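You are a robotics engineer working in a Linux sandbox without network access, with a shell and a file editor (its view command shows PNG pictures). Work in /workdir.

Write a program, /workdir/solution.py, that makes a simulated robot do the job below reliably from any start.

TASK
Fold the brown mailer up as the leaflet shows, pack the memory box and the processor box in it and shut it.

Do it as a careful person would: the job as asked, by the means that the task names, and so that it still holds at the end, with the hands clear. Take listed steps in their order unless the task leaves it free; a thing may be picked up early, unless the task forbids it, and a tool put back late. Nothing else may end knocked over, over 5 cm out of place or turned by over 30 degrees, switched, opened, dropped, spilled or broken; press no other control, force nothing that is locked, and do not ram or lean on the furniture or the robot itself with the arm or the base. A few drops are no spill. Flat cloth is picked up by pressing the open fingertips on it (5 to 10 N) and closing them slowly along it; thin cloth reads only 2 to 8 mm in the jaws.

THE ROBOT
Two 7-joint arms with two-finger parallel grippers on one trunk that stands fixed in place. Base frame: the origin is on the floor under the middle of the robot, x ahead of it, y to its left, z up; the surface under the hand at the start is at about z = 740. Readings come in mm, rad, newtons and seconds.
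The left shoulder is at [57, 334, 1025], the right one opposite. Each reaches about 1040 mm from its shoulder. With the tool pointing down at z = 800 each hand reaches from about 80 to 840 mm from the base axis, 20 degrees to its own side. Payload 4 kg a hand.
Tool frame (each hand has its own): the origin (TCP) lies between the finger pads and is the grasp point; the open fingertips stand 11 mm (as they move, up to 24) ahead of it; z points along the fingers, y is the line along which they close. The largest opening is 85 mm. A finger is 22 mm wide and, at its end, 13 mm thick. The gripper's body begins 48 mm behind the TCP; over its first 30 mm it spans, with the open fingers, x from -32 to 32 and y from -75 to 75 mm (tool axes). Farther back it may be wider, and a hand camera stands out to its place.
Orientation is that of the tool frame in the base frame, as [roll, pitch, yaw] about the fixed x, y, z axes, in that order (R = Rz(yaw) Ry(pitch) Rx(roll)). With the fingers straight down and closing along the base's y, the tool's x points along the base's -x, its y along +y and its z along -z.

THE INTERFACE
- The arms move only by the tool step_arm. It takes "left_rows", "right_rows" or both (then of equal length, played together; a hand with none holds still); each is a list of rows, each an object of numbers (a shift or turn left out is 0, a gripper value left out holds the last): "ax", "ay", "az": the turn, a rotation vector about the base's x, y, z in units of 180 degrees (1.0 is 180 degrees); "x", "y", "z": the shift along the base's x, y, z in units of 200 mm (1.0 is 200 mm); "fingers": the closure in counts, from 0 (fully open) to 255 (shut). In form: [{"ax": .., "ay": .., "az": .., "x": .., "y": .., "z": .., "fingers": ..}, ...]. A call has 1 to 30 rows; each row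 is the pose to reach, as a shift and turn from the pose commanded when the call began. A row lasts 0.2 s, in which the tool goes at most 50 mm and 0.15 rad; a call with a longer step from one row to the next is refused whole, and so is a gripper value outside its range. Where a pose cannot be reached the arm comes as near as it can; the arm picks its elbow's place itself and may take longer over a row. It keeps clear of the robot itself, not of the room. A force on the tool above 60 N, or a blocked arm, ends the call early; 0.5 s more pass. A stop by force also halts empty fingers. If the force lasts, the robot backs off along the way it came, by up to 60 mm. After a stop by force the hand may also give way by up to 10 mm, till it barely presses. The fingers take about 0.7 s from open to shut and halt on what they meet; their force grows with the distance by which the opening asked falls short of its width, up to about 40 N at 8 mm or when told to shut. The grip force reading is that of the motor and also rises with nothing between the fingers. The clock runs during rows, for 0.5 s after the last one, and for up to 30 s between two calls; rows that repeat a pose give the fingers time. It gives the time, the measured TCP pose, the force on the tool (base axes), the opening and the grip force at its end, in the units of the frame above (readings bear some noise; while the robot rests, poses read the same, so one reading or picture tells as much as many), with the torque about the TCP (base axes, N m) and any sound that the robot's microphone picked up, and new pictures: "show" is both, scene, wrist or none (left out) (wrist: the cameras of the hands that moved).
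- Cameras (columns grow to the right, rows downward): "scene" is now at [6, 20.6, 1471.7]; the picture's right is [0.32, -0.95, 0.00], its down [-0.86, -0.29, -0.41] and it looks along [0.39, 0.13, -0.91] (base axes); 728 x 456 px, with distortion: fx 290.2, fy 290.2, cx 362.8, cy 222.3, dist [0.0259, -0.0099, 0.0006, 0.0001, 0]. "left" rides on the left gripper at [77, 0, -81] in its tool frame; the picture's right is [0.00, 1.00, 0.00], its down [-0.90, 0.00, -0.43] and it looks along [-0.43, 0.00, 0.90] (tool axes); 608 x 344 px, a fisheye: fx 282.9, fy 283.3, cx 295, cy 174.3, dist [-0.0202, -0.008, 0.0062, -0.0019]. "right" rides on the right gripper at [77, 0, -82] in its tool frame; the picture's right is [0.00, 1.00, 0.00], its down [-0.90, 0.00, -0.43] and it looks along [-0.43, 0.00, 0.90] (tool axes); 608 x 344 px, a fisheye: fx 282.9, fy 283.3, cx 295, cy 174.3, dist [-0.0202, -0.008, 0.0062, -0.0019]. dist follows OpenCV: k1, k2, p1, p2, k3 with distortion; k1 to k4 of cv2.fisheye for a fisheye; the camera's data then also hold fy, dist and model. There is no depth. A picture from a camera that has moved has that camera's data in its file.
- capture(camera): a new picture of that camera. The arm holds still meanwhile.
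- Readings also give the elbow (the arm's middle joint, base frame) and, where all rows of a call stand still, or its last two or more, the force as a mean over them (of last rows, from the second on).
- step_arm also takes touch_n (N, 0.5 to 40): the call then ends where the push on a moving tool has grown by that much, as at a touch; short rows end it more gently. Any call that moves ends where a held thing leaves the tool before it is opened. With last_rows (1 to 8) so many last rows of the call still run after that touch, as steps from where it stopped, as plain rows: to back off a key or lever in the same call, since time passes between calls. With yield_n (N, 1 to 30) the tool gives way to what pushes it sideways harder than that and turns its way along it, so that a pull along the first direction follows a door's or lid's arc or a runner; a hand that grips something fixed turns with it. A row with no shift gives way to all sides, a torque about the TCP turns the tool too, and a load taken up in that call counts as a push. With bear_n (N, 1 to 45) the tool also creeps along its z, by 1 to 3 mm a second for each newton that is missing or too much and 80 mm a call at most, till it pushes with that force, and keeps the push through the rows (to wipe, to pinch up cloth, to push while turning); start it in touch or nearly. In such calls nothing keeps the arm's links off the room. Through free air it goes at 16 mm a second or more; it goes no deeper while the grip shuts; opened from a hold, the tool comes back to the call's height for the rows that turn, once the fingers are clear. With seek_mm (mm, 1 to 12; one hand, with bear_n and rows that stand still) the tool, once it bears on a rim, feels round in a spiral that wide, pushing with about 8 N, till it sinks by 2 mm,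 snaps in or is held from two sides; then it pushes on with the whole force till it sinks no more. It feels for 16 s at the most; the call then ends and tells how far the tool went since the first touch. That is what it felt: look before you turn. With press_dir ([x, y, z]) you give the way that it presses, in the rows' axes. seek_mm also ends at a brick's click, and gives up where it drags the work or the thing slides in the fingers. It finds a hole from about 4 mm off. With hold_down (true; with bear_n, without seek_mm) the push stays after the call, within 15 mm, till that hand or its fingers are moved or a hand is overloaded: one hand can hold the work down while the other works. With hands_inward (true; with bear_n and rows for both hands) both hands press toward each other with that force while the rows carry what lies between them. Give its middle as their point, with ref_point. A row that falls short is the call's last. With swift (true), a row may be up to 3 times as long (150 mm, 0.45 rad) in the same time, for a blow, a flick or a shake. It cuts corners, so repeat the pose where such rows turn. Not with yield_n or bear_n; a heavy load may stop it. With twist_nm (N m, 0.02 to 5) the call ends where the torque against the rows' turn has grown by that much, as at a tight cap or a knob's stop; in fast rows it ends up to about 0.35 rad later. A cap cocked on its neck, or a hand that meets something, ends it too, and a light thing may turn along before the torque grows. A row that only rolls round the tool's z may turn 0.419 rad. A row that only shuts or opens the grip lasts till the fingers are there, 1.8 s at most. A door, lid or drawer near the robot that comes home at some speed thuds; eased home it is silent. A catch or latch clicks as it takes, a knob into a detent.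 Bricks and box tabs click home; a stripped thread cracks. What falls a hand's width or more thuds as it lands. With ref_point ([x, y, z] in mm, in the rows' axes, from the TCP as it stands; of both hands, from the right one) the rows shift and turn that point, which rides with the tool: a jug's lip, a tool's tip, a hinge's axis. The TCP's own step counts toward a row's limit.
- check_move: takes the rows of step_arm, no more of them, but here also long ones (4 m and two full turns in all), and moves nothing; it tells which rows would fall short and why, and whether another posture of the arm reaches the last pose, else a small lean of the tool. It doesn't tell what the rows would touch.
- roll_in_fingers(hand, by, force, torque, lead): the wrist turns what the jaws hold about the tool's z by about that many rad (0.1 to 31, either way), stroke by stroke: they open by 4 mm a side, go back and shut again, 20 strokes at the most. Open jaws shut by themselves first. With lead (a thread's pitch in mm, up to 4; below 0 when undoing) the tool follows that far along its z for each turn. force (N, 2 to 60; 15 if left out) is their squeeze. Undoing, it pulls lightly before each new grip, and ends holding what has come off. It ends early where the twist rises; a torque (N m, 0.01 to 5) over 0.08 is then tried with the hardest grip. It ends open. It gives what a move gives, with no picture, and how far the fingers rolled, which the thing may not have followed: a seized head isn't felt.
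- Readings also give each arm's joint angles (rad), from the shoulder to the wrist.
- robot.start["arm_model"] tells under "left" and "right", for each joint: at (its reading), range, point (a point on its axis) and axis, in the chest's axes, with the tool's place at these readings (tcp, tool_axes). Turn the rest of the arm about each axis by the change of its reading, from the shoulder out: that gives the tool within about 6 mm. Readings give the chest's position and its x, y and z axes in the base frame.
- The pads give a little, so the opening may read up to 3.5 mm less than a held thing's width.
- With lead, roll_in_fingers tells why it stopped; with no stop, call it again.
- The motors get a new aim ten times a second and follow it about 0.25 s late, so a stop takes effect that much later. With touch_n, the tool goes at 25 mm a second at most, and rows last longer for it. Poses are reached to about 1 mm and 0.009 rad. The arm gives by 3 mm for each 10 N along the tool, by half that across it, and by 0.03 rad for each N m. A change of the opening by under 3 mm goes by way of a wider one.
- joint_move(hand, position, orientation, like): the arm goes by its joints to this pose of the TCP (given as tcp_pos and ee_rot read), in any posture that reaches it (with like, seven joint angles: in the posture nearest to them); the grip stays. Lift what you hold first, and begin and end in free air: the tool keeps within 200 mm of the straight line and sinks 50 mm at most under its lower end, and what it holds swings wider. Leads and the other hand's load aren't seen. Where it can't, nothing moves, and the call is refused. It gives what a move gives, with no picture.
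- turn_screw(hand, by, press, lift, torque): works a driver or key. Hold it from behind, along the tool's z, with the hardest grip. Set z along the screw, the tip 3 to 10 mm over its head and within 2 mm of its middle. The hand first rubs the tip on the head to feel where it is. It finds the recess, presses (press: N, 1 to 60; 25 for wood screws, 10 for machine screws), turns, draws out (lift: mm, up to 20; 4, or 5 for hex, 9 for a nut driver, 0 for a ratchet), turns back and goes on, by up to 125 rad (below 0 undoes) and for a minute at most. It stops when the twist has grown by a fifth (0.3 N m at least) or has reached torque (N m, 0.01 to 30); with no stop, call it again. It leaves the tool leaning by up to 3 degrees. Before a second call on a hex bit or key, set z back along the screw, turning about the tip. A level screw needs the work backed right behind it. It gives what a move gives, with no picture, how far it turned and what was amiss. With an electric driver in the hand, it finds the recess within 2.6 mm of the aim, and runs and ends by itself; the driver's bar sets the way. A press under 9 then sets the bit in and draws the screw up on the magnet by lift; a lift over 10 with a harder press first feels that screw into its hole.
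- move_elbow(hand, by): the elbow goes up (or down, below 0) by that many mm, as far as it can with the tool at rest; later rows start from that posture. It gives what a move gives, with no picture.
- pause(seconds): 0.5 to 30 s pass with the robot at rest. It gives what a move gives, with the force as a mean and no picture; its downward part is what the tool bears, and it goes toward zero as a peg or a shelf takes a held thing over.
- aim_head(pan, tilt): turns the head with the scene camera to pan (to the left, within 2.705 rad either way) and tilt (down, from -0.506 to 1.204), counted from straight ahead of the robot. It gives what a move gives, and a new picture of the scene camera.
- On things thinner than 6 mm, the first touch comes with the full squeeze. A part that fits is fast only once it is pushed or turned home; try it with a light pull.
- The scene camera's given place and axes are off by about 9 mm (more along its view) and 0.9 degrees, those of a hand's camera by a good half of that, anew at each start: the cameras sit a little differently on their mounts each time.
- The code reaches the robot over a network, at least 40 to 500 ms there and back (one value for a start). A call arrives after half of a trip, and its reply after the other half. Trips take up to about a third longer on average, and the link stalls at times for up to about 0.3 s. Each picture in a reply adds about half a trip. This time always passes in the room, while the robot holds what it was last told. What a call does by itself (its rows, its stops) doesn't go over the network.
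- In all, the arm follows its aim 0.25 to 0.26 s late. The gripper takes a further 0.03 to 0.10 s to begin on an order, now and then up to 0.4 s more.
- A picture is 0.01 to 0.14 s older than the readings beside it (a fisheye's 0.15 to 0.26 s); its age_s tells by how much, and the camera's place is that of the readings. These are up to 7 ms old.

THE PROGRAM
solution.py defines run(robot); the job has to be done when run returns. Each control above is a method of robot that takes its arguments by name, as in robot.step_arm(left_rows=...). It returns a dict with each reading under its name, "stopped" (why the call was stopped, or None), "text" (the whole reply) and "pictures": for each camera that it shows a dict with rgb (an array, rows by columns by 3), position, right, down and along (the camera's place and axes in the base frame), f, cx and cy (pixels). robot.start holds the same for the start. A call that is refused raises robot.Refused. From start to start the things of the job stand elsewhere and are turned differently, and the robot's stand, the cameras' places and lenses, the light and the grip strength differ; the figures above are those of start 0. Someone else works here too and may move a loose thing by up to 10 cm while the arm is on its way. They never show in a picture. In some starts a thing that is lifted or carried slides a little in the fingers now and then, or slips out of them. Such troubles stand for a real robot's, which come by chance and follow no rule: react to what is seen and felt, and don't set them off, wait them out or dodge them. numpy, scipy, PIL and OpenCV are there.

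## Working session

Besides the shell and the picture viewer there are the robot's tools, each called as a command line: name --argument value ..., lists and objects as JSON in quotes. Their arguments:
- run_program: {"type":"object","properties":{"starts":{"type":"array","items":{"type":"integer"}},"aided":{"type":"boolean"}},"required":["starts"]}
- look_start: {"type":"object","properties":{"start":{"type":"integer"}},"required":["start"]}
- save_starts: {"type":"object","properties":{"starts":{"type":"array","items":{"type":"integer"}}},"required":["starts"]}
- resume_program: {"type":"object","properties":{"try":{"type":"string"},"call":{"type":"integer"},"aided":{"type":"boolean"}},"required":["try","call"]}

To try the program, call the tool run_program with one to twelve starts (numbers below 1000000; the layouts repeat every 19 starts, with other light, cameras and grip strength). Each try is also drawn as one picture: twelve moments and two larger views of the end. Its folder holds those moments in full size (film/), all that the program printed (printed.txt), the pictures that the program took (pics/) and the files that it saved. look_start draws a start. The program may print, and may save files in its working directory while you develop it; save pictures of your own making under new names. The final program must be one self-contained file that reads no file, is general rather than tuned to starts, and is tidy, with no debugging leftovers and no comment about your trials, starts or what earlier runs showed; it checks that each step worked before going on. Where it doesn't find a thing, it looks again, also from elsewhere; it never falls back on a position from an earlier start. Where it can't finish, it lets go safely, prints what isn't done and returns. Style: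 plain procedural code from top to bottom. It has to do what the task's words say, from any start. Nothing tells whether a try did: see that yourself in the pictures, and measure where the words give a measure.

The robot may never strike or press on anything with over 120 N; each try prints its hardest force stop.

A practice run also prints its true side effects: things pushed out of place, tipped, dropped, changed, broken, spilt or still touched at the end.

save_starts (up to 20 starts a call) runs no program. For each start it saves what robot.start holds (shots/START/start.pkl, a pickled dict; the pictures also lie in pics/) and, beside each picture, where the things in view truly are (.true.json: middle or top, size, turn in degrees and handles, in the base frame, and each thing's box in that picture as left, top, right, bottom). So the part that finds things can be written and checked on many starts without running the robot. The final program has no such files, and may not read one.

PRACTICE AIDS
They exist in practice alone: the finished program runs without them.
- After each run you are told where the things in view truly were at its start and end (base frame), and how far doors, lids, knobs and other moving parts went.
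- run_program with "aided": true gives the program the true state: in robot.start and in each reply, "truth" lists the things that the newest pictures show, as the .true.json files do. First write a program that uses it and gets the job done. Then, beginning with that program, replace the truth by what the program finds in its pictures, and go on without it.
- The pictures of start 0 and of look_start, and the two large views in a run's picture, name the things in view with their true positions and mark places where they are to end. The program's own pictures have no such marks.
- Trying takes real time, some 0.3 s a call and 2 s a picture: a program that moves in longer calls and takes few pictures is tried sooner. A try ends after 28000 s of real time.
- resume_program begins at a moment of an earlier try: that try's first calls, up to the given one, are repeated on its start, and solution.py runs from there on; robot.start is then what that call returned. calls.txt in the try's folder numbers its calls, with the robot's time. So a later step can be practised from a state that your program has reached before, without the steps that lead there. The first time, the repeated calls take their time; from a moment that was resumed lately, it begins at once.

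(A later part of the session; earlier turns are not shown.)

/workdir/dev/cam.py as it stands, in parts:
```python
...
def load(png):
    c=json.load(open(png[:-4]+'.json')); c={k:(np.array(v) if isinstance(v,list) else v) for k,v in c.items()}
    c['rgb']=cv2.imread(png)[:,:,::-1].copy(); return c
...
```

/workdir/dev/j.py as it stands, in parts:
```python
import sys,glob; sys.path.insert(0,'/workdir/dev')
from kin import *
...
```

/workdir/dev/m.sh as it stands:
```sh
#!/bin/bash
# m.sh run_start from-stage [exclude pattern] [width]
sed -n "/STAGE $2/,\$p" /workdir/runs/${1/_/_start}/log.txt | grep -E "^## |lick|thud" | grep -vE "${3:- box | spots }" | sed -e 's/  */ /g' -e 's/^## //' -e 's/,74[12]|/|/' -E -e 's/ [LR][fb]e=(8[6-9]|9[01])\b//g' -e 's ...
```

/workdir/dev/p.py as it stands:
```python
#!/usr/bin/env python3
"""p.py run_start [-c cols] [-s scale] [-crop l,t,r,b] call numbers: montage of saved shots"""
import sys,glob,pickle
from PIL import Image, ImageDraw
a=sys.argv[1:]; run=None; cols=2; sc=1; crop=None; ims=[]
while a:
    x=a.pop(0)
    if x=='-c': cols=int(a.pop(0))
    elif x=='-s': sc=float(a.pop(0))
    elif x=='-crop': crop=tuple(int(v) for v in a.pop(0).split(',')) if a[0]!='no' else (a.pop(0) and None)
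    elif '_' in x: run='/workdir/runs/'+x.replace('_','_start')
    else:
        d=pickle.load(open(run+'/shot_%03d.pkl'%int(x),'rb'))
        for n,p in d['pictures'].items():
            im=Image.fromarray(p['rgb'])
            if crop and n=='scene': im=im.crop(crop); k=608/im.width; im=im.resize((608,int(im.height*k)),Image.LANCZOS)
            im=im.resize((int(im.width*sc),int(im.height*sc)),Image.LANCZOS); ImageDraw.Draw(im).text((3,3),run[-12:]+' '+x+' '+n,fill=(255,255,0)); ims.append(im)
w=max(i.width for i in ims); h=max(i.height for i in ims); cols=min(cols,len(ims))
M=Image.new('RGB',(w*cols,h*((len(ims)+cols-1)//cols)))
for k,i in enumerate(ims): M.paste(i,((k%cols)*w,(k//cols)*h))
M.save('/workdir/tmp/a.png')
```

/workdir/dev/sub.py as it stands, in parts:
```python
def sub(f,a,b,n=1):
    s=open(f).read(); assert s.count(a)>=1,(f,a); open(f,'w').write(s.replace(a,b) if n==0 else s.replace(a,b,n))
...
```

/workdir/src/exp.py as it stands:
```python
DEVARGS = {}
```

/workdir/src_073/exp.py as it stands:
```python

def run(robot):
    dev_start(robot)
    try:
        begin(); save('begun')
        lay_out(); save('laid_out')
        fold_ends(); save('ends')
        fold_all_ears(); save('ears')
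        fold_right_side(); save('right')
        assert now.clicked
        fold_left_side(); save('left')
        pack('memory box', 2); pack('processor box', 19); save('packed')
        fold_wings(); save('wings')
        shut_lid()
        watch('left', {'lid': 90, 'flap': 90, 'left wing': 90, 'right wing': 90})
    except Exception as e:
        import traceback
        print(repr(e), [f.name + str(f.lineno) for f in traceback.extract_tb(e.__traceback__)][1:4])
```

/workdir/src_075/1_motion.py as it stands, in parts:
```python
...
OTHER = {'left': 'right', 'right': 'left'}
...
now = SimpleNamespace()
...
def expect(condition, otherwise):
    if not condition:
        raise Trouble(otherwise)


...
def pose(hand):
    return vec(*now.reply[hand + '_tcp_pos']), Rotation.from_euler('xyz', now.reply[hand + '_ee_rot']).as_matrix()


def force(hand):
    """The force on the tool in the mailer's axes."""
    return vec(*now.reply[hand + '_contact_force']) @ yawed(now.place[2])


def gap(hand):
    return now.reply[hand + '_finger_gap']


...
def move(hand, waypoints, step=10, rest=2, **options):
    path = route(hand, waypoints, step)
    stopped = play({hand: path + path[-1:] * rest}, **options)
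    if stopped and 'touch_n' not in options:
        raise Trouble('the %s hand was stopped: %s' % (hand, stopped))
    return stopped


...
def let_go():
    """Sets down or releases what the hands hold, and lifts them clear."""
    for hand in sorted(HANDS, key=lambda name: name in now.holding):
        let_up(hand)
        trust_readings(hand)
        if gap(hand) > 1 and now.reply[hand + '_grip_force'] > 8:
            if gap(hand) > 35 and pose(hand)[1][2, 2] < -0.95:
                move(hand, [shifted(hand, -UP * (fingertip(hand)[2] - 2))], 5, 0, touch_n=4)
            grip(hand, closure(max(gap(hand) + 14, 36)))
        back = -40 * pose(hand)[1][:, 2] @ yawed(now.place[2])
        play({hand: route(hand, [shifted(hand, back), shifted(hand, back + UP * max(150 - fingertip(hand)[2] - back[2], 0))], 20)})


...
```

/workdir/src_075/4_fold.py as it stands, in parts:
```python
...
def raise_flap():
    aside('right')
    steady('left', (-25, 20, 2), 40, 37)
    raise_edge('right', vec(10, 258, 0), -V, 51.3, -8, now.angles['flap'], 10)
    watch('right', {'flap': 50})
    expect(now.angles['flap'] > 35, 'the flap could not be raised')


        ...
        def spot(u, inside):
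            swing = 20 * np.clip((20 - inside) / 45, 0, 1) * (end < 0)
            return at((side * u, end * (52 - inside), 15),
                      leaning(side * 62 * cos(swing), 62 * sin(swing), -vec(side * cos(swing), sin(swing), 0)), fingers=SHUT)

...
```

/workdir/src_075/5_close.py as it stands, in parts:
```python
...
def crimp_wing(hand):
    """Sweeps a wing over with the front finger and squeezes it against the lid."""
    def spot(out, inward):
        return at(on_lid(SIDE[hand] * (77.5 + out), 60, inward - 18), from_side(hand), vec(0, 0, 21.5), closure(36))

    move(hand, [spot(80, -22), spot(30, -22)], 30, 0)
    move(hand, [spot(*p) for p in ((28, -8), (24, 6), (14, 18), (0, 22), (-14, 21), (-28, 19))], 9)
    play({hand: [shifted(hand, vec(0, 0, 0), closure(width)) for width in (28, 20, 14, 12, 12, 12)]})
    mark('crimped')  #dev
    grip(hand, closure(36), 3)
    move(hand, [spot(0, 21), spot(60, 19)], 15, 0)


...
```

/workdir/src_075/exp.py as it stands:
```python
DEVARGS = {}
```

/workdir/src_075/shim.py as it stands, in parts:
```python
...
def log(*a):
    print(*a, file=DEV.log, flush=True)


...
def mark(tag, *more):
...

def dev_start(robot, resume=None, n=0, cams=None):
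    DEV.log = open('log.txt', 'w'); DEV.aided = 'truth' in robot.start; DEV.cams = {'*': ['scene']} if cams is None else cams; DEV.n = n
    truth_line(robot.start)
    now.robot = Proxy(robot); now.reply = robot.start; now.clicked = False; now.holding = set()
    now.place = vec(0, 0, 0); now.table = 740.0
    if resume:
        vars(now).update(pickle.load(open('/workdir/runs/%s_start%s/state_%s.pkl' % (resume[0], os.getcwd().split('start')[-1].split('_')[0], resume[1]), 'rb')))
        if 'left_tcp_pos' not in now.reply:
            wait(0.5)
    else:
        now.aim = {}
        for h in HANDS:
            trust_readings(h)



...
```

```bash
cd /workdir; dev/m.sh 075_15 2 | head -70
```

```text
STAGE 2 call 200 time 413.4
[205] arc L[-5.7 -4.2 30.1] R[ 8.2 -0.9 3.7] (444,-119|-93,0) F=82 B=79 Lid=7 Rwt=13 Riw=19
[209] arc L[-5.3 -4.3 30.2] (444,-119|-93,0) F=82 B=79 Lid=7 Rwt=13 Riw=47
[211] raised L[-5.4 -4.1 30. ] (444,-119|-93,0) F=82 B=79 Lid=7 Row=5 Rwt=12 Riw=58
[215] SEEN right 0.94 (444,-120,-93) err(0,0,0) Riw=22/22
[218] laid L[-3.7 -3.5 29.7] (444,-120|-93,0) F=82 B=79 Lid=7 Rfe=94 Rbe=93 Rwt=16 Riw=81
[224] pushed L[-3.6 -5.1 34.2] R[-7.8 -0.1 0.6] (445,-120|-93,1) F=82 B=80 Rwt=47 Riw=128
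[228] ledge L[-3.9 -5.2 35.2] R[-4.1 -2.9 15.3] (445,-121|-93,0) F=82 B=81 Rwt=57 Riw=122
[232] squared L[-0.5 0.7 8. ] R[-3.1 -1.7 13.5] (445,-121|-93,0) F=84 Lfe=79 Lbe=74 Rwt=84 Riw=95
[236] 483.1 step_arm R tip[71.2 -4.4 18.9] F[-1.1 -1.6 16.6] g0 heard: click
[237] pressed True L[-0.8 0.6 8.2] R[-1.1 -1.6 16.6] (445,-122|-93,0) F=85 Lfe=78 Lbe=73 Rwt=88 Riw=92
[241] top held True L[-1.8 0.9 8.4] R[ 6. -0.7 33.7] (445,-122|-93,0) Lfe=77 Lbe=72 Rwt=93 Riw=86
[244] SEEN left 0.93 (446,-123,-93) err(1,-1,0)/76/91/96 Riw=85/84
[249] arc L[-5.6 -0.1 2.9] R[ 4.5 -0.9 34.6] (445,-121|-93,0) F=85 B=85 Lid=5 Lwt=14 Liw=24
[253] arc R[ 3.9 -0.5 33.5] (445,-122|-93,0) F=85 Lfe=76 Lbe=71 Lwt=14 Liw=45
[255] raised R[ 4.7 0.5 34.8] (445,-121|-93,0) F=85 Lfe=76 Lbe=71 Low=5 Lwt=13 Liw=58
[259] SEEN left 0.95 (446,-122,-93) err(1,-1,0) Liw=22/27
[262] laid R[ 3.3 0.5 34.3] (445,-121|-93,0) F=85 Lid=5 Lfe=76 Lbe=72 Low=6
[265] pushed R[ 2.2 -0.2 34.3] (445,-121|-93,0) F=85 Lfe=76 Lbe=72 Low=6
[272] pressed False R[ 1.8 0.7 34.2] (445,-120|-93,0) F=85 B=85 Lfe=76 Lbe=72 Low=6
[279] pressed False R[ 2.6 0.6 34.2] (445,-120|-93,0) F=85 B=85 Lfe=76 Lbe=72 Low=6
[286] pressed False R[ 1.5 0.2 34.6] (445,-120|-93,0) F=85 B=85 Lfe=76 Lbe=72 Low=6
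[293] pressed False R[ 0.9 0.1 34.1] (445,-120|-93,0) F=85 B=85 Lfe=76 Lbe=72 Low=6
[300] pressed False R[ 0.1 1.3 34. ] (445,-120|-93,0) F=85 B=85 Lfe=76 Lbe=72 Low=6
[307] pressed False R[-0.3 0.8 33.9] (445,-120|-93,0) F=85 B=85 Lfe=76 Lbe=72 Low=6
[311] top held False L[-7.9 2.1 28.1] R[ 0. 1.8 33.2] (445,-120|-93,0) Lfe=70 Lbe=64 Liw=23
[315] SEEN left 0.94 (445,-121,-93) err(0,-1,0)/71 Low=8/8 Lwt=-31/-31 Liw=54/31
[316] TROUBLE the left side wall did not lock R[ 0.9 -0.1 34.1] (445,-120|-93,0) F=91 B=89 Lid=5 Lfe=71 Liw=31
[322] SEEN left 0.96 (446,-123,-93) err(0,-1,0)/71 Lwt=-31/0 Liw=53/31 Rfe=81/90 Rbe=81/89
[327] SEEN left 0.94 (446,-122,-93) err(0,-1,0) Lfe=85/71 Liw=53/31 Rfe=81/90 Rbe=81/90
[330] laid R[ 4.2 2.1 35.7] (446,-121|-93,0) F=89 Lid=5 Lfe=72 Lbe=69 Low=7
[333] pushed R[ 3.5 1.6 35.5] (446,-121|-93,0) F=89 Lfe=72 Lbe=69 Low=7
[340] pressed False R[ 4.6 2. 35.3] (445,-121|-93,0) F=89 B=88 Lfe=72 Lbe=69 Low=7
[347] pressed False R[ 2.1 0.6 35.2] (445,-120|-93,0) F=89 B=88 Lfe=72 Lbe=69 Low=7
[354] pressed False R[ 1.1 1.5 32.7] (445,-120|-93,0) F=89 B=88 Lfe=72 Lbe=69 Low=7
[361] pressed False R[ 2.2 2.1 34.4] (445,-120|-93,0) F=89 B=88 Lfe=72 Lbe=69 Low=7
[368] pressed False R[ 0.5 1.2 34.2] (445,-120|-93,0) F=89 B=88 Lfe=72 Lbe=69 Low=7
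[375] pressed False R[ 2.1 0.5 34.8] (445,-120|-93,0) F=89 B=88 Lfe=72 Lbe=69 Low=7
[379] top held False L[-2. 2.9 31.9] R[ 0.9 1.8 34.1] (445,-120|-93,0) F=91 Lfe=72 Lbe=70
[383] SEEN left 0.95 (445,-121,-93) err(0,-1,0) Lfe=85/71 Low=10/10 Lwt=-29/-29 Liw=51/33 Rfe=82/90 Rbe=81/90
[384] TROUBLE the left side wall did not lock R[ 0. 1. 34.2] (445,-120|-93,0) F=91 B=89 Lid=6 Lfe=71 Liw=33
[390] SEEN left 0.97 (446,-123,-93) err(1,-1,-0) Lfe=85/71 Lwt=-28/0 Liw=52/34 Rfe=80/90 Rbe=80/89
[395] SEEN left 0.95 (445,-123,-93) err(0,-1,-0) Lfe=84/71 Liw=52/34 Rfe=81/90 Rbe=80/90
[398] laid R[ 4.9 2.1 34.6] (445,-122|-93,0) F=90 Lid=6 Lfe=72 Lbe=69 Low=7
[401] pushed R[ 3.5 2.6 34.6] (445,-121|-93,0) F=89 Lfe=72 Lbe=69 Low=7
[408] pressed False R[ 4.7 1.8 34.6] (445,-121|-93,0) F=89 B=89 Lfe=72 Lbe=69 Low=7
[415] pressed False R[ 2.3 1.7 35.2] (445,-121|-93,0) F=89 Lfe=72 Lbe=69 Low=7 Liw=45
[422] pressed False R[ 4.2 1.3 34.7] (445,-121|-93,0) F=89 B=89 Lfe=72 Lbe=69 Low=7
[429] pressed False R[ 2.9 0.9 34. ] (445,-120|-93,0) F=89 B=89 Lfe=72 Lbe=69 Low=7
[436] pressed False R[ 2.4 0.3 33.6] (445,-120|-93,0) F=89 B=89 Lfe=72 Lbe=69 Low=7
[443] pressed False R[ 2.3 1.3 35.3] (445,-120|-93,0) F=89 B=89 Lfe=72 Lbe=69 Low=7
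[447] top held False L[-1.2 2.8 30.4] R[ 2.6 1.3 34.5] (444,-120|-93,0) F=91 Lfe=72 Lbe=70
[451] SEEN left 0.94 (445,-121,-93) err(1,-1,-0) Lfe=84/72 Low=7/7 Lwt=-33/-33 Liw=62/35 Rfe=81/90 Rbe=80/90
[452] TROUBLE the left side wall did not lock R[ 3.2 0.9 34.6] (444,-120|-93,0) F=91 B=89 Lid=6 Lfe=72 Liw=35
[458] SEEN left 0.98 (445,-122,-93) err(1,-1,-0) Lfe=84/72 Lwt=-34/0 Liw=60/35 Rfe=80/90 Rbe=80/89
[463] SEEN left 0.96 (445,-122,-93) err(1,-1,1) Lfe=83/72 Liw=60/35 Rfe=81/90 Rbe=79/90
[466] laid R[ 4.2 0.4 33.4] (444,-120|-94,0) F=90 Lid=6 Lfe=72 Lbe=69 Low=7
[469] pushed R[ 3.7 0.8 33.1] (444,-120|-94,0) F=90 Lfe=72 Lbe=69 Low=7
[476] pressed False R[ 3. 0.4 33.6] (444,-120|-94,0) F=90 B=89 Lfe=72 Lbe=69 Low=7
[483] pressed False R[ 2.1 1.7 34.5] (444,-120|-94,0) F=90 B=89 Lfe=72 Lbe=69 Low=7
[490] pressed False R[ 2.7 1.5 32.4] (444,-119|-94,0) F=90 B=89 Lfe=72 Lbe=69 Low=7
[497] pressed False R[ 2.1 0.6 33.8] (444,-119|-94,0) F=90 B=89 Lfe=72 Lbe=69 Low=7
[504] pressed False R[ 1.6 0.7 33.8] (444,-119|-94,0) F=90 B=89 Lfe=72 Lbe=69 Low=7
[511] pressed False R[ 1.5 0.6 33. ] (444,-119|-94,0) F=90 B=89 Lfe=72 Lbe=69 Low=7
[515] top held False L[-2. 4.3 31.5] R[ 1.3 0.9 32.8] (444,-119|-94,0) F=91 Lfe=73 Lbe=69
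[519] SEEN left 0.95 (445,-120,-94) err(1,-1,0) Lfe=83/72 Low=7/7 Lwt=-32/-32 Liw=62/36 Rfe=80/90 Rbe=79/90
```

```bash
cd /workdir; sed -n '/STAGE 5/,/TROUBLE/p' runs/075_start14/log.txt | cut -c1-230 | sed 's/  */ /g' | grep -v capture; echo; for s in 1 2 9 10 11 12 13 18; do echo -n "$s: "; grep -m1 -E "crimped" runs/075_start$s/log.txt | sed 's/  */ /g'| cut -c1-200;  grep -B4 -m1 -E "crimped" runs/075_start$s/log.txt | head -3| sed 's/  */ /g' | cut -c1-120; done
```

```text
## STAGE 5 call 318 time 616.9
[319] 620.1 step_arm L tip[-150.1 -15.8 129.3] F[ 0. -0.4 -0.6] g0 
## [321] SEEN left 0.92 (416,-126,-94) err(0,1,0)
[322] 623.8 step_arm L tip[-64.5 57.8 86.3] F[-0.1 -0.2 0.2] g40 
[323] 625.0 step_arm L tip[-64.7 57.8 86.5] F[-0.3 -0.6 -0.3] g2 
[324] 626.8 step_arm R tip[ 62.7 -5.6 101.6] F[ 0.4 -0.2 -0.5] g0 
[325] 629.6 step_arm R tip[149.5 -15.2 130.3] F[ 0.9 -0.2 0. ] g0 
## [327] SEEN right 0.94 (416,-126,-93) err(0,1,-0)
[328] 631.9 step_arm R tip[170.2 80.4 200. ] F[-1.2 -0.1 0.4] g0 
[329] 633.7 step_arm R tip[104.8 101.4 110.4] F[-0.4 0.7 -0.3] g37 
[330] 637.1 step_arm R tip[ 58.9 59.2 116.4] F[24.1 -3.4 5.4] g40 
[331] 639.1 step_arm R tip[ 61.2 60.2 116.3] F[26.1 -3.6 4.8] g14 
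## [332] crimped L[-26.1 2.3 2.4] R[26.1 -3.6 4.8] (412,-100,742|-105,1) B=85 Tk=-20 Lfe=89 Lbe=89 Low=90 Lwt=95 Liw=84 Lwg=13 Rbe=89 Rwt=96
[333] 640.7 step_arm R tip[ 58.1 59.8 116.3] F[21.5 -3.4 1.5] g38 
[334] 642.7 step_arm R tip[134.7 60.4 115.7] F[ 0.9 -0.1 -0.8] g36 
[335] 646.3 step_arm R tip[ 10.7 112.2 182. ] F[0.1 0.7 0.4] g0 
[336] 649.7 step_arm R tip[ 10.1 40.4 156.1] F[0. 1. 5.3] g0 
## [337] flap over R[0. 1. 5.3] (414,-125,741|-95,0) F=86 B=85 Tk=99 Lfe=89 Lbe=89 Low=90 Lwt=95 Liw=84 Rwt=96
[338] 652.8 step_arm R tip[150.8 40.8 219. ] F[ 0.6 0.5 -0.1] g0 
[339] 654.8 step_arm R tip[149.4 -14.6 130.2] F[-0.5 0.4 -0.6] g0 
## [341] SEEN right 0.98 (415,-125,-94) err(1,1,-0) Tk=51/47 Rwg=1/0
## [342] TROUBLE the right wing and the flap did not stay folded (415,-126,741|-94,0) B=85 Tk=47 Lfe=89 Lbe=89 Low=90 Lwt=95 Liw=84 Row=90 Rwt=96

1: ## [341] crimped (417,-130,741|-93,0) B=85 Tk=-21 Lfe=89 Lbe=89 Low=90 Lwt=95 Liw=84 Rbe=89 Rwt=95 Rwg=168
[338] 644.5 step_arm R tip[105.7 102.3 112.7] F[ 0. -0.7 -0.4] g37 
[339] 648.0 step_arm R tip[ 47.7 60.1 116.2] F[ 0.7 -1.5 0.4] g37 
[340] 650.9 step_arm R tip[ 48. 60.4 115.8] F[ 1.1 0.2 -0.1] g14 
2: ## [358] crimped L[-1.7 1. 2.2] (480,-129,741|-94,0) B=85 Tk=-18 Lfe=89 Lbe=89 Low=90 Lwt=95 Liw=84 Rbe=89 Rwt=95 Rwg=169
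[355] 660.7 step_arm R tip[103.6 101.8 112.6] F[-0.2 0.3 1. ] g37 
[356] 664.1 step_arm R tip[ 46.5 60.3 117. ] F[ 1.3 -1.1 0.4] g37 
[357] 667.0 step_arm R tip[ 46.5 60.5 117.1] F[ 0.4 -1. 0.4] g14 
9: ## [360] crimped R[-0.3 -2.7 0.2] (412,-126,741|-94,0) B=86 Tk=-21 Lfe=89 Lbe=89 Low=90 Lwt=95 Liw=84 Rbe=89 Rwt=96 Rwg=168
[357] 764.8 step_arm R tip[104.8 100.1 112.6] F[-0.5 0.8 0.4] g37 
[358] 768.4 step_arm R tip[ 46.9 59.2 115.7] F[ 0.2 -0.7 -0.5] g37 
[359] 771.5 step_arm R tip[ 46.7 59.5 115.9] F[-0.3 -2.7 0.2] g13 
10: ## [385] crimped (414,-130,741|-95,0) B=86 Tk=-21 Lfe=89 Lbe=89 Low=90 Lwt=95 Liw=84 Rbe=89 Rwt=96 Rwg=168
[382] 703.2 step_arm R tip[105.7 102. 110.2] F[-0.5 0.4 0.1] g37 
[383] 706.6 step_arm R tip[ 47.1 59.7 116.7] F[ 0.2 -0.7 -0.9] g37 
[384] 709.4 step_arm R tip[ 47. 59.8 116.9] F[ 0.2 -0.9 -0.9] g14 
11: ## [358] crimped (413,-127,741|-91,0) B=85 Tk=-22 Lfe=89 Lbe=89 Low=90 Lwt=95 Liw=84 Rbe=89 Rwt=95 Rwg=166
[355] 682.9 step_arm R tip[106.1 99.2 111.9] F[ 0.5 -0.1 0.2] g37 
[356] 686.5 step_arm R tip[ 46.6 58.6 116.2] F[ 0.3 -1. 0.1] g37 
[357] 689.5 step_arm R tip[ 46.4 59. 116.4] F[-0.3 -0.6 0.3] g13 
12: ## [312] crimped L[-1.1 -0.9 2.7] (480,-130,741|-94,0) B=85 Tk=-20 Lfe=89 Lbe=89 Low=90 Lwt=95 Liw=84 Rbe=89 Rwt=96 Rwg=166
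[309] 721.7 step_arm R tip[106.1 102. 111.8] F[-0.2 -0.1 -0.2] g37 
[310] 725.5 step_arm R tip[ 47.5 59.9 116.3] F[-0.3 -0.6 -0.5] g37 
[311] 728.3 step_arm R tip[ 47.6 60.1 116.2] F[-0.4 -0.8 0.1] g13 
13: ## [346] crimped (415,-127,741|-92,0) B=85 Tk=-20 Lfe=89 Lbe=89 Low=90 Lwt=95 Liw=84 Rbe=89 Rwt=95 Rwg=166
[343] 629.5 step_arm R tip[104.7 102.6 113.1] F[ 0.3 0.3 -0.3] g37 
[344] 632.9 step_arm R tip[ 46. 58.4 117.1] F[ 0.3 -0.4 0.1] g37 
[345] 635.8 step_arm R tip[ 46.2 58.9 117. ] F[-0.8 -0.6 -0.4] g14 
18: ## [309] crimped L[-1.5 1.3 1.7] (480,-132,741|-90,0) B=85 Tk=-20 Lfe=89 Lbe=89 Low=90 Lwt=95 Liw=84 Rbe=89 Rwt=96 Rwg=168
[306] 628.3 step_arm R tip[104.7 101.3 111.5] F[ 0.5 -0.2 -0.4] g37 
[307] 631.9 step_arm R tip[ 47.3 59.8 116.2] F[ 0.3 -0.3 0.3] g37 
[308] 634.9 step_arm R tip[ 47.4 59.9 116.4] F[ 0. -1.1 0.1] g14 
```

```bash
cd /workdir; sed -n '/^\[24[5-9]\]/,/^\[266\]/p' runs/075_start15/log.txt | cut -c1-170 | sed 's/  */ /g' | grep -v capture; for s in 1 2 9 10 11 12 13 14 15 18; do echo "$s: $(grep -E 'SEEN.* [LR]iw=' runs/075_start$s/log.txt | grep -oE '[LR](iw|wt)=[0-9-]+/[0-9-]+' | head -6 | tr '\n' ' ')"; done
```

```text
[245] 500.4 step_arm L tip[-220.1 -0.2 4.2] F[ 0.3 0.5 -0.3] g0 
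[246] 501.9 step_arm L tip[-219.6 -0.7 0.1] F[ 0.3 -0.5 0.3] g0 stopped in row 4 (left hand): TOUCH
[247] 504.0 step_arm L tip[-215.2 0.5 0.2] F[-8.8 0.7 2.1] g0 
[248] 506.5 step_arm L tip[-204.4 0.2 29.7] F[-5.6 -0.1 2.9] g0 
## [249] arc L[-5.6 -0.1 2.9] R[ 4.5 -0.9 34.6] (445,-121,741|-93,0) F=85 B=85 Lid=5 Lwt=14 Liw=24 Rfe=90 Rbe=90 Row=90 Rwt=97 Riw=83
[250] 508.7 step_arm L tip[-219.8 -0.2 0.1] F[-0.8 0.3 0.5] g0 
[251] 510.8 step_arm L tip[-214.6 -0.6 0.1] F[-9.8 -2.5 2.7] g0 
[252] 513.3 step_arm L tip[-185.6 0.2 38.2] F[-2. 0.1 0.8] g0 
## [253] arc R[ 3.9 -0.5 33.5] (445,-122,741|-93,0) F=85 Lfe=76 Lbe=71 Lwt=14 Liw=45 Rfe=90 Rbe=90 Row=90 Rwt=97 Riw=83
[254] 515.1 step_arm L tip[-172.5 0.3 27.2] F[-0.8 -1.3 0.1] g0 
## [255] raised R[ 4.7 0.5 34.8] (445,-121,741|-93,0) F=85 Lfe=76 Lbe=71 Low=5 Lwt=13 Liw=58 Rfe=90 Rbe=90 Row=90 Rwt=97 Riw=83
[256] 517.3 step_arm L tip[-224.1 0.5 80.7] F[-0.7 -0.1 -0.5] g0 
[257] 520.4 step_arm L tip[-234.4 -14.4 130.3] F[ 0.5 -0.5 -0.1] g0 
## [259] SEEN left 0.95 (446,-122,-93) err(1,-1,0) Liw=22/27
[260] 524.2 step_arm L tip[-220. 0.6 11.1] F[-0.2 -0.7 -0.5] g0 
[261] 530.7 step_arm L tip[-46.1 -6.1 64. ] F[-0.1 0.3 -0.2] g0 
## [262] laid R[ 3.3 0.5 34.3] (445,-121,741|-93,0) F=85 Lid=5 Lfe=76 Lbe=72 Low=6 Rfe=90 Rbe=90 Row=90 Rwt=97 Riw=83
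[263] 533.7 step_arm L tip[-42.4 -6.1 31. ] F[0.2 0.6 0.7] g0 
[264] 536.0 step_arm L tip[-71.8 -6. 27.8] F[-0.3 0.5 -0.4] g0 
## [265] pushed R[ 2.2 -0.2 34.3] (445,-121,741|-93,0) F=85 Lfe=76 Lbe=72 Low=6 Rfe=90 Rbe=90 Row=90 Rwt=97 Riw=83
[266] 537.8 step_arm L tip[-72.1 -6.1 20.8] F[0.7 0.3 0.3] g0 
1: Riw=22/22 Rwt=95/97 Riw=85/83 Liw=22/27 Lwt=102/96 Liw=83/83 
2: Riw=23/23 Rwt=95/97 Riw=85/84 Liw=23/28 Lwt=102/96 Liw=83/83 
9: Riw=23/23 Rwt=95/97 Riw=85/83 Liw=23/30 Lwt=102/96 Liw=83/83 
10: Riw=18/18 Rwt=95/97 Riw=85/84 Liw=21/26 Lwt=93/97 Liw=93/93 
11: Riw=23/23 Rwt=95/97 Riw=85/83 Liw=23/30 Lwt=102/96 Liw=83/83 
12: Riw=22/22 Rwt=95/97 Riw=85/84 Liw=21/26 Lwt=102/96 Liw=83/83 
13: Riw=22/22 Rwt=95/97 Riw=85/84 Liw=22/26 Lwt=102/96 Liw=83/83 
14: Riw=23/23 Rwt=95/97 Riw=85/83 Liw=22/28 Lwt=95/96 Liw=85/85 
15: Riw=22/22 Rwt=95/96 Riw=85/84 Liw=22/27 Lwt=-31/-31 Liw=54/31 
18: Riw=22/22 Rwt=95/97 Riw=85/83 Liw=22/26 Lwt=95/97 Liw=85/85 
```

```bash
cd /workdir; for s in 1 2 9 10 11 12 13 14 15 18; do echo "$s: $(grep -E '^## .* raised' runs/075_start$s/log.txt | tail -1 | sed 's/  */ /g' | grep -oE ' (F|B|L[a-z]+)=[0-9-]+' | tr -d '\n') || $(grep -E '^## .* laid' runs/075_start$s/log.txt | sed -n 2p | grep -oE ' (F|B|L[a-z]+)=[0-9-]+' | tr -d '\n') $(grep -m1 ' table ' runs/075_start$s/log.txt | cut -c1-30)"; done; ls runs/075_start15 | tr '\n' ' ' | cut -c1-1500; python3 dev/p.py 075_15 -crop 200,130,460,300 258 259 262 265
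```

```text
1:  F=88 Lfe=77 Lbe=74 Low=5 Lwt=13 Liw=57 ||  Lfe=90 Lbe=90 Low=90 Lwt=13 Liw=84 ## [7] table 0.000221511214363
2:  F=91 Lfe=81 Lbe=79 Low=4 Lwt=13 Liw=60 ||  Lfe=90 Lbe=90 Low=90 Lwt=14 Liw=83 ## [7] table 0.000202040069438
9:  F=91 Lfe=79 Lbe=78 Lwt=12 Liw=62 ||  Lfe=90 Lbe=90 Low=90 Lwt=13 Liw=86 ## [7] table -0.09999580270277
10:  F=90 Lfe=75 Lbe=75 Low=7 Lwt=12 Liw=56 ||  Lfe=90 Lbe=90 Low=90 Lwt=16 Liw=85 ## [7] table -0.09979795993058
11:  F=85 Lfe=81 Lbe=76 Lwt=12 Liw=63 ||  Lfe=89 Lbe=89 Low=89 Lwt=11 Liw=86 ## [7] table 0.200584436327062
12:  F=88 Lfe=78 Lbe=80 Low=7 Lwt=12 Liw=55 ||  Lfe=90 Lbe=90 Low=90 Lwt=16 Liw=82 ## [7] table -0.19973821038081
13:  F=85 Lfe=76 Lbe=76 Low=7 Lwt=14 Liw=55 ||  Lfe=90 Lbe=90 Low=90 Lwt=14 Liw=83 ## [7] table -0.09996968828818
14:  F=89 Lfe=76 Lbe=80 Low=4 Lwt=12 Liw=59 ||  Lfe=89 Lbe=89 Low=89 Lwt=11 Liw=85 ## [7] table -0.19996968828809
15:  F=85 Lfe=76 Lbe=71 Low=5 Lwt=13 Liw=58 ||  F=85 Lid=5 Lfe=76 Lbe=72 Low=6 ## [7] table -0.09986213850527
18:  F=91 Lfe=81 Lbe=81 Low=7 Lwt=14 Liw=55 ||  Lfe=90 Lbe=90 Low=90 Lwt=16 Liw=79 ## [7] table -0.09977848878565
calls.txt film film.png joints.txt log.txt pics printed.txt shot_003.pkl shot_004.pkl shot_009.pkl shot_011.pkl shot_013.pkl shot_015.pkl shot_018.pkl shot_020.pkl shot_022.pkl shot_024.pkl shot_025.pkl shot_026.pkl shot_027.pkl shot_028.pkl shot_030.pkl shot_040.pkl shot_041.pkl shot_042.pkl shot_044.pkl shot_054.pkl shot_055.pkl shot_056.pkl shot_062.pkl shot_066.pkl shot_067.pkl shot_072.pkl shot_076.pkl shot_078.pkl shot_081.pkl shot_082.pkl shot_088.pkl shot_089.pkl shot_094.pkl shot_098.pkl shot_100.pkl shot_103.pkl shot_104.pkl shot_105.pkl shot_110.pkl shot_111.pkl shot_116.pkl shot_117.pkl shot_127.pkl shot_129.pkl shot_132.pkl shot_133.pkl shot_138.pkl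 shot_139.pkl shot_144.pkl shot_151.pkl shot_152.pkl shot_157.pkl shot_158.pkl shot_161.pkl shot_165.pkl shot_166.pkl shot_169.pkl shot_174.pkl shot_179.pkl shot_180.pkl shot_185.pkl shot_186.pkl shot_189.pkl shot_194.pkl shot_199.pkl shot_200.pkl shot_205.pkl shot_209.pkl shot_211.pkl shot_214.pkl shot_215.pkl shot_218.pkl shot_224.pkl shot_228.pkl shot_232.pkl shot_237.pkl shot_241.pkl shot_243.pkl shot_244.pkl shot_249.pkl shot_253.pkl shot_255.pkl shot_258.pkl shot_259.pkl shot_262.pkl shot_265.pkl shot_272.pkl shot_279.pkl shot_286.pkl shot_293.pkl shot_300.pkl shot_307.pkl shot_311.pkl shot_314.pkl shot_315.pkl shot_316.pkl shot_321.pkl shot_322.pkl shot_326.pkl shot_327.pkl shot_330.pkl shot_333.pkl shot_340.pkl shot_347.pkl shot_354.pkl shot_361.pkl shot_368.pkl shot_375.pkl shot_379.pkl shot_382.pkl shot_383.p
```

View /workdir/tmp/a.png

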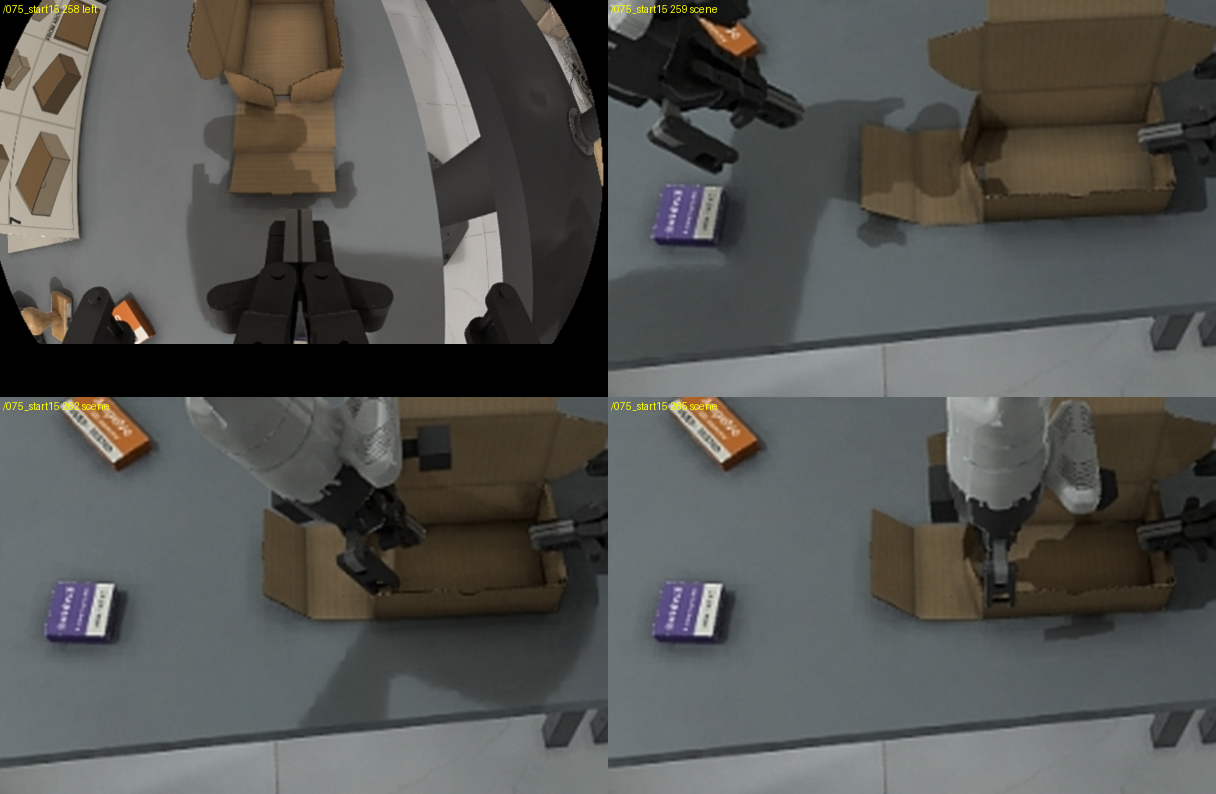

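```bash
cd /workdir; for s in 1 2 9 10 11 12 13 14 15 18; do echo "== $s"; awk '/SEEN left.* F=/{f=1} f{print} /back over/{exit}' runs/075_start$s/log.txt | grep -E "^## .*(arc|raised|SEEN right.*Tk|TROUBLE)" | sed -e 's/  */ /g' -e 's/L\[[^]]*\]//' -e 's/([0-9]*,-[0-9]*,74[12]|-[0-9]*,[0-9])//' -e 's/F=[0-9]* //' -e 's/^## //' | tr '\n' ';' | cut -c1-520; echo; done;  awk '/SEEN left.* F=/{f=1} f{print} /TROUBLE/{exit}' runs/075_start11/log.txt | grep -v capture | sed 's/  */ /g' | cut -c1-150 | tail -16
```

```text
== 1
[90] arc  R[-2.7 10.3 1.5]  Lid=7 Tk=11;[94] arc  R[0.9 7.8 7.3]  Tk=53;[96] raised  R[0.3 2.7 0. ]  Tk=61;[100] SEEN right 0.89 (352,-126,-91) err(2,-0,-1) Tk=32/32;[101] TROUBLE the flap could not be raised   F=50;[123] arc   Tk=78;[125] raised  R[1.6 5.3 1.5]  Lid=7 Tk=99;[129] SEEN right 0.90 (352,-127,-91) err(1,0,-1) Tk=50/50;

== 2
[131] arc  R[-1. 5.8 1.6]  Tk=34;[136] arc  R[0.8 2.6 0. ]  Tk=62;[138] raised  R[-0.6 2.5 1.2]  Tk=106;[142] SEEN right 0.90 (473,-127,-91) err(0,0,0) Tk=52/52;

== 9
[107] arc  R[-2. 9.5 2.1]  Lid=7 Tk=11;[111] arc  R[1.1 7.2 6.7]  Tk=51;[113] raised   Lid=4 Tk=55;[117] SEEN right 0.93 (342,-126,-93) err(-1,-0,0) Tk=34/34;[118] TROUBLE the flap could not be raised   F=51;[139] arc   Tk=79;[141] raised  R[1.5 5.4 0.9]  Lid=8 Tk=100;[145] SEEN right 0.93 (343,-127,-93) err(-0,-0,0) Tk=51/51;

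== 10
[121] arc  R[-0.8 9.8 1.8]  Lid=8 Tk=12;[126] arc   F=46;[128] raised   F=46;[132] SEEN right 0.90 (358,-127,-92) err(1,0,-1) Tk=0/0;[133] TROUBLE the flap could not be raised   F=46;[152] arc  R[0.4 7. 2.7]  Tk=34;[157] arc   Tk=60;[159] raised  R[-1.2 2.8 0.1]  Tk=101;[163] SEEN right 0.91 (358,-127,-92) err(1,0,0) Tk=51/51;

== 11
[93] arc  R[-1.9 9.1 1.1]  Lid=7 Tk=11;[97] arc  R[0.3 6.3 4.6]  Tk=51;[99] raised  R[-0.8 2.7 1.1]  Tk=60;[103] SEEN right 0.92 (338,-128,-89) err(2,0,1) Tk=30/30;[104] TROUBLE the flap could not be raised   F=51;[122] arc   Tk=64;[124] raised  R[-1.9 3.3 0.8]  Lid=3 Tk=103;[128] SEEN right 0.91 (339,-128,-90) err(2,1,0) Tk=52/52;

== 12
[98] arc  R[-0. 6.7 1.1]  Tk=33;[102] arc  R[-0.8 3.1 1. ]  Tk=60;[104] raised  R[-0.3 3. 1.4]  Tk=105;[108] SEEN right 0.93 (474,-125,-92) err(1,1,-0) Tk=53/53;

== 13
[93] arc  R[-0.8 9.4 2.2]  Lid=7 Tk=13;[97] arc  R[1.5 7.4 5.2]  Tk=52;[99] raised  R[-0.7 3.3 2. ]  Tk=59;[103] SEEN right 0.91 (344,-128,-90) err(0,-1,0) Tk=26/26;[104] TROUBLE the flap could not be raised   F=50;[126] arc   Lid=3 Tk=76;[128] raised  R[1. 4.8 1.1]  Lid=7 Tk=96;[132] SEEN right 0.91 (345,-128,-90) err(1,0,0) Tk=49/49;

== 14
[109] arc  R[0.6 7. 1.7]  Tk=33;[113] arc  R[-0. 2.5 0.7]  Tk=57;[115] raised  R[1.1 2.7 1.7]  Tk=105;[119] SEEN right 0.91 (357,-125,-91) err(2,0,0) Tk=53/53;

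== 15
[94] arc  R[-1.5 10.2 1.1]  Lid=7 Tk=11;[98] arc  R[0.2 6.1 4.8]  Tk=53;[100] raised   Tk=63;[104] SEEN right 0.89 (443,-116,-91) err(2,-1,-0) Tk=33/33;[105] TROUBLE the flap could not be raised   F=48;[127] arc   Tk=83;[129] raised  R[-1. 4.7 1.2]  Lid=8 Tk=96;[133] SEEN right 0.88 (443,-117,-91) err(1,0,-0) Tk=48/48;

== 18
[80] arc  R[-1.7 7.3 2.1]  Tk=29;[84] arc  R[-0.9 3.9 1.8]  Tk=59;[86] raised  R[-0.7 3.3 0. ]  Tk=104;[90] SEEN right 0.92 (474,-128,-88) err(1,1,-0) Tk=52/52;

## [88] SEEN right 0.92 (338,-127,-89) err(2,0,-0)
[89] 169.3 step_arm R tip[ 2.2 272.8 5.4] F[ 0.7 -0.4 0.1] g0 
[90] 171.1 step_arm R tip[ 2.6 272.8 1.2] F[0. 0.5 0.6] g0 stopped in row 5 (right hand): TOUCH
[91] 173.2 step_arm R tip[ 2.8 267.3 1.3] F[-1.5 6.6 -0.8] g0 
[92] 175.7 step_arm R tip[ 3.3 263.1 30.1] F[-1.9 9.1 1.1] g0 
## [93] arc L[-6.8 -4.3 36.3] R[-1.9 9.1 1.1] (336,-127,741|-89,0) F=51 Lid=7 Tk=11
[94] 177.9 step_arm R tip[ 2.8 273.8 1.2] F[-0.4 1.1 0.3] g0 
[95] 180.0 step_arm R tip[ 3.1 267. 2.7] F[-1.4 6.1 0.3] g0 
[96] 182.5 step_arm R tip[ 3.7 248.2 39.8] F[0.3 6.3 4.6] g0 
## [97] arc L[-6.1 -4.1 36.6] R[0.3 6.3 4.6] (336,-128,741|-90,0) F=51 Tk=51
[98] 184.3 step_arm R tip[ 3.8 242. 44.7] F[-0.8 2.7 1.1] g0 stopped in row 4 (right hand): TOUCH
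## [99] raised L[-6.1 -3.7 36.8] R[-0.8 2.7 1.1] (336,-128,741|-90,0) F=51 Tk=60
[100] 186.5 step_arm R tip[ 2. 278.6 80.8] F[ 1. -0.2 -0.1] g0 
[101] 190.8 step_arm R tip[149.7 -16. 128.7] F[ 0.3 -0. 0.5] g0 
## [103] SEEN right 0.92 (338,-128,-89) err(2,0,1) Tk=30/30
## [104] TROUBLE the flap could not be raised L[-5.6 -3.9 36.3] (336,-128,741|-90,0) F=51
```

```bash
cd /workdir; python3 dev/p.py 075_14 -crop 230,60,530,260 326 332
```

```text
(no output)
```

View /workdir/tmp/a.png

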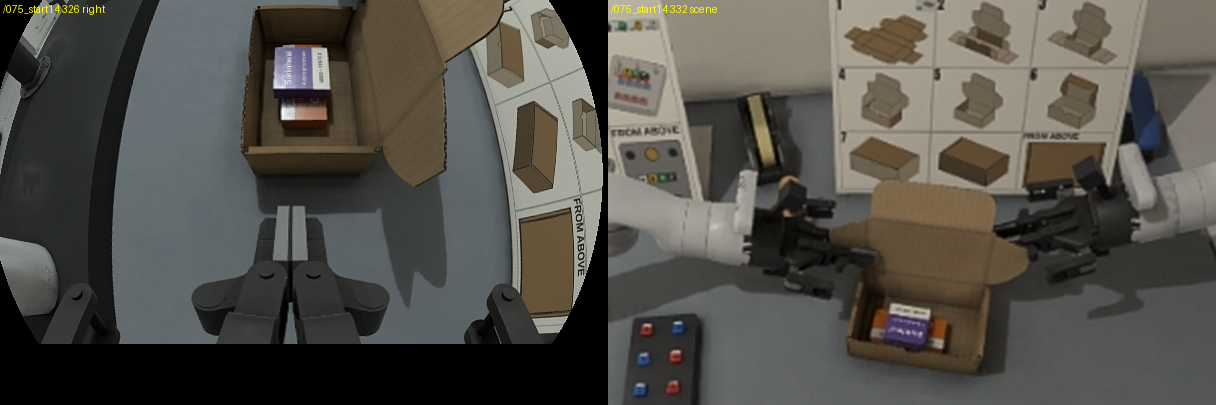

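```bash
cd /workdir; python3 - <<'E'
import pickle,re,glob
for s in (1,2,9,10,11,12,13,14,18):
    L=open(f'runs/075_start{s}/log.txt').read()
    n=int(re.search(r'## \[(\d+)\] crimped',L)[1])
    d=pickle.load(open(f'runs/075_start{s}/shot_{n:03d}.pkl','rb'))
    r=d['reply']; print(s,r['left_grip_force'],r['left_finger_gap'],r['left_torque'], re.findall(r'SEEN right (.*)',L[:L.index('crimped')])[-1][:60], re.search(r'crimped.*?(\(\S+\))',L)[1])
E
sed -n '/^\[343\]/,/^\[347\]/p' runs/075_start14/log.txt | sed 's/  */ /g' | cut -c1-200; dev/m.sh 075_11 5 | head -30
```

```text
1 30.5 2.0 [-0.28, 0.05, 0.07] 0.93 (418,-130,-93) err(1,-0,-0) (417,-130,741|-93,0)
2 31.9 2.0 [0.04, 0.06, 0.03] 0.98 (480,-129,-94) err(0,0,0) (480,-129,741|-94,0)
9 25.2 2.0 [-0.1, 0.05, 0.06] 0.95 (411,-126,-94) err(-1,-1,0) Lwt=102/95 (412,-126,741|-94,0)
10 28.8 2.0 [-0.04, 0.06, 0.05] 0.95 (414,-131,-95) err(-0,-1,1) Lbe=82/89 Liw=96/84 (414,-130,741|-95,0)
11 18.4 2.0 [-0.03, 0.06, 0.05] 0.94 (413,-127,-91) err(1,0,-0) (413,-127,741|-91,0)
12 28.6 2.0 [-0.04, 0.1, 0.02] 0.97 (480,-131,-94) err(-0,-1,0) Lbe=82/89 (480,-130,741|-94,0)
13 28.9 2.2 [-0.02, 0.06, 0.04] 0.95 (415,-127,-92) err(1,0,-0) (415,-127,741|-92,0)
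14 18.1 4.5 [-0.16, -0.03, -0.21] 0.94 (416,-126,-93) err(0,1,-0) (412,-100,742|-105,1)
18 26.9 1.9 [-0.04, 0.1, 0.02] 0.97 (481,-132,-90) err(1,1,-0) (480,-132,741|-90,0)
[343] 657.8 step_arm L tip[-64. 58.4 86.4] F[ 0.3 -0.3 0.4] g37 
[344] 659.5 step_arm L tip[-101.9 59.5 151.1] F[ 0.1 -0.1 -0.3] g37 
[345] 661.0 step_arm R tip[177.6 -11.2 159.9] F[-0. 0.6 0.2] g0 
[346] 663.4 step_arm L tip[-149.7 -16.3 131.7] F[-0.2 -0.9 5.5] g0 
[347] capture TRUE (416,-98,762|-70,18) F=86 B=87 Lid=36 Tk=47 Lfe=89 Lbe=89 Low=90 Lwt=95 Liw=84 Lwg=15 Rwt=96 taken
STAGE 5 call 344 time 663.1
[347] SEEN left 0.91 (412,-126,-91) err(1,1,1) Rfe=81/90 Rbe=81/90
[353] SEEN right 0.94 (413,-127,-91) err(1,0,-0)
[358] crimped (413,-127|-91,0) B=85 Tk=-22 Rwg=166
[363] flap over R[-0. 1.9 5.3] (411,-126|-92,0) F=85 B=85 Tk=101 Rwg=92
[367] SEEN right 0.98 (414,-127,-91) err(2,-0,1) Tk=43/50 Rwg=94/92
[370] flap pinched 1.9 (413,-127|-91,0) B=85 Tk=55 Rwg=92
[375] SEEN left 0.98 (414,-127,-91) err(1,0,-0) Tk=43/55 Rbe=80/89
[380] crimped (411,-127|-91,0) B=85 Tk=56 Lwg=168 Rwg=92
[387] SEEN left 0.99 (413,-127,-91) err(1,0,-0) Lid=-3/-3 Tk=44/50 Lwg=90/92 Rbe=79/89
STAGE 6 call 387 time 739.7
[392] SEEN left 0.99 (412,-127,-91) err(0,0,-0) Rfe=81/91 Rbe=78/91
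[395] lid down L[-1.7 -0.5 2.5] R[ 0.9 2.8 23.5] (411,-127|-91,0) F=85 Lid=64 Tk=114 Lwg=92 Rwg=102
[400] lid pressed (401,-133|-91,0) F=85 B=91 Lid=91 Tk=88 Lwg=92 Rwg=92
[405] SEEN left 0.98 (402,-133,-90) err(1,1,1) F=84/85 B=92/91 Lid=89/91
STAGE 7 call 405 time 780.0
```

```bash
cd /workdir; cat > /tmp/e.py <<'E'
import sys; sys.path.insert(0,'/workdir/dev')
from sub import *
sub(M,"back = -40 * pose(hand)[1][:, 2]","back = -85 * pose(hand)[1][:, 2]")
sub(F,"expect(now.angles['flap'] > 35, 'the flap could not be raised')","expect(now.angles['flap'] > 42, 'the flap could not be raised')")
sub(C,"""    move(hand, [spot(80, -22), spot(30, -22)], 30, 0)
    move(hand, [spot(*p) for p in ((28, -8), (24, 6), (14, 18), (0, 22), (-14, 21), (-28, 19))], 9)
""","""    move(hand, [spot(80, -22), spot(42, -22)], 30, 0)
    sweep = [spot(*p) for p in ((41.5, -11), (39, 1), (32, 14), (21, 23), (7, 27), (-7, 25), (-18, 21), (-28, 19))]
    for p in sweep * DEVARGS.get('fine', 0):  #dev
        move(hand, [p], 9); mark('sweep', now.reply[OTHER[hand] + '_torque'], gap(OTHER[hand]), force(hand))  #dev
    sweep = sweep[-1:] if DEVARGS.get('fine') else sweep  #dev
    expect(not move(hand, sweep, 9, touch_n=12), 'the %s wing did not give way' % hand)
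""")
E
python3 /tmp/e.py; echo "DEVARGS = dict(resume=('075','5'), n=318)" > src/exp.py; sed -i "s/^DEVARGS = .*/DEVARGS = dict(resume=('075','5'), n=318, fine=1)/" src/exp.py; sed -i 's/^def dev_start(robot, resume=None, n=0, cams=None):/def dev_start(robot, resume=None, n=0, cams=None, **more):/' src/shim.py; bash dev/b.sh; sed -n '315,320p' runs/075_start14/calls.txt | cut -c1-150
```

```text
315 616.9 s step_arm
316 617.0 s capture
317 617.1 s capture
318 617.6 s capture
319 620.1 s step_arm
320 620.2 s capture
```

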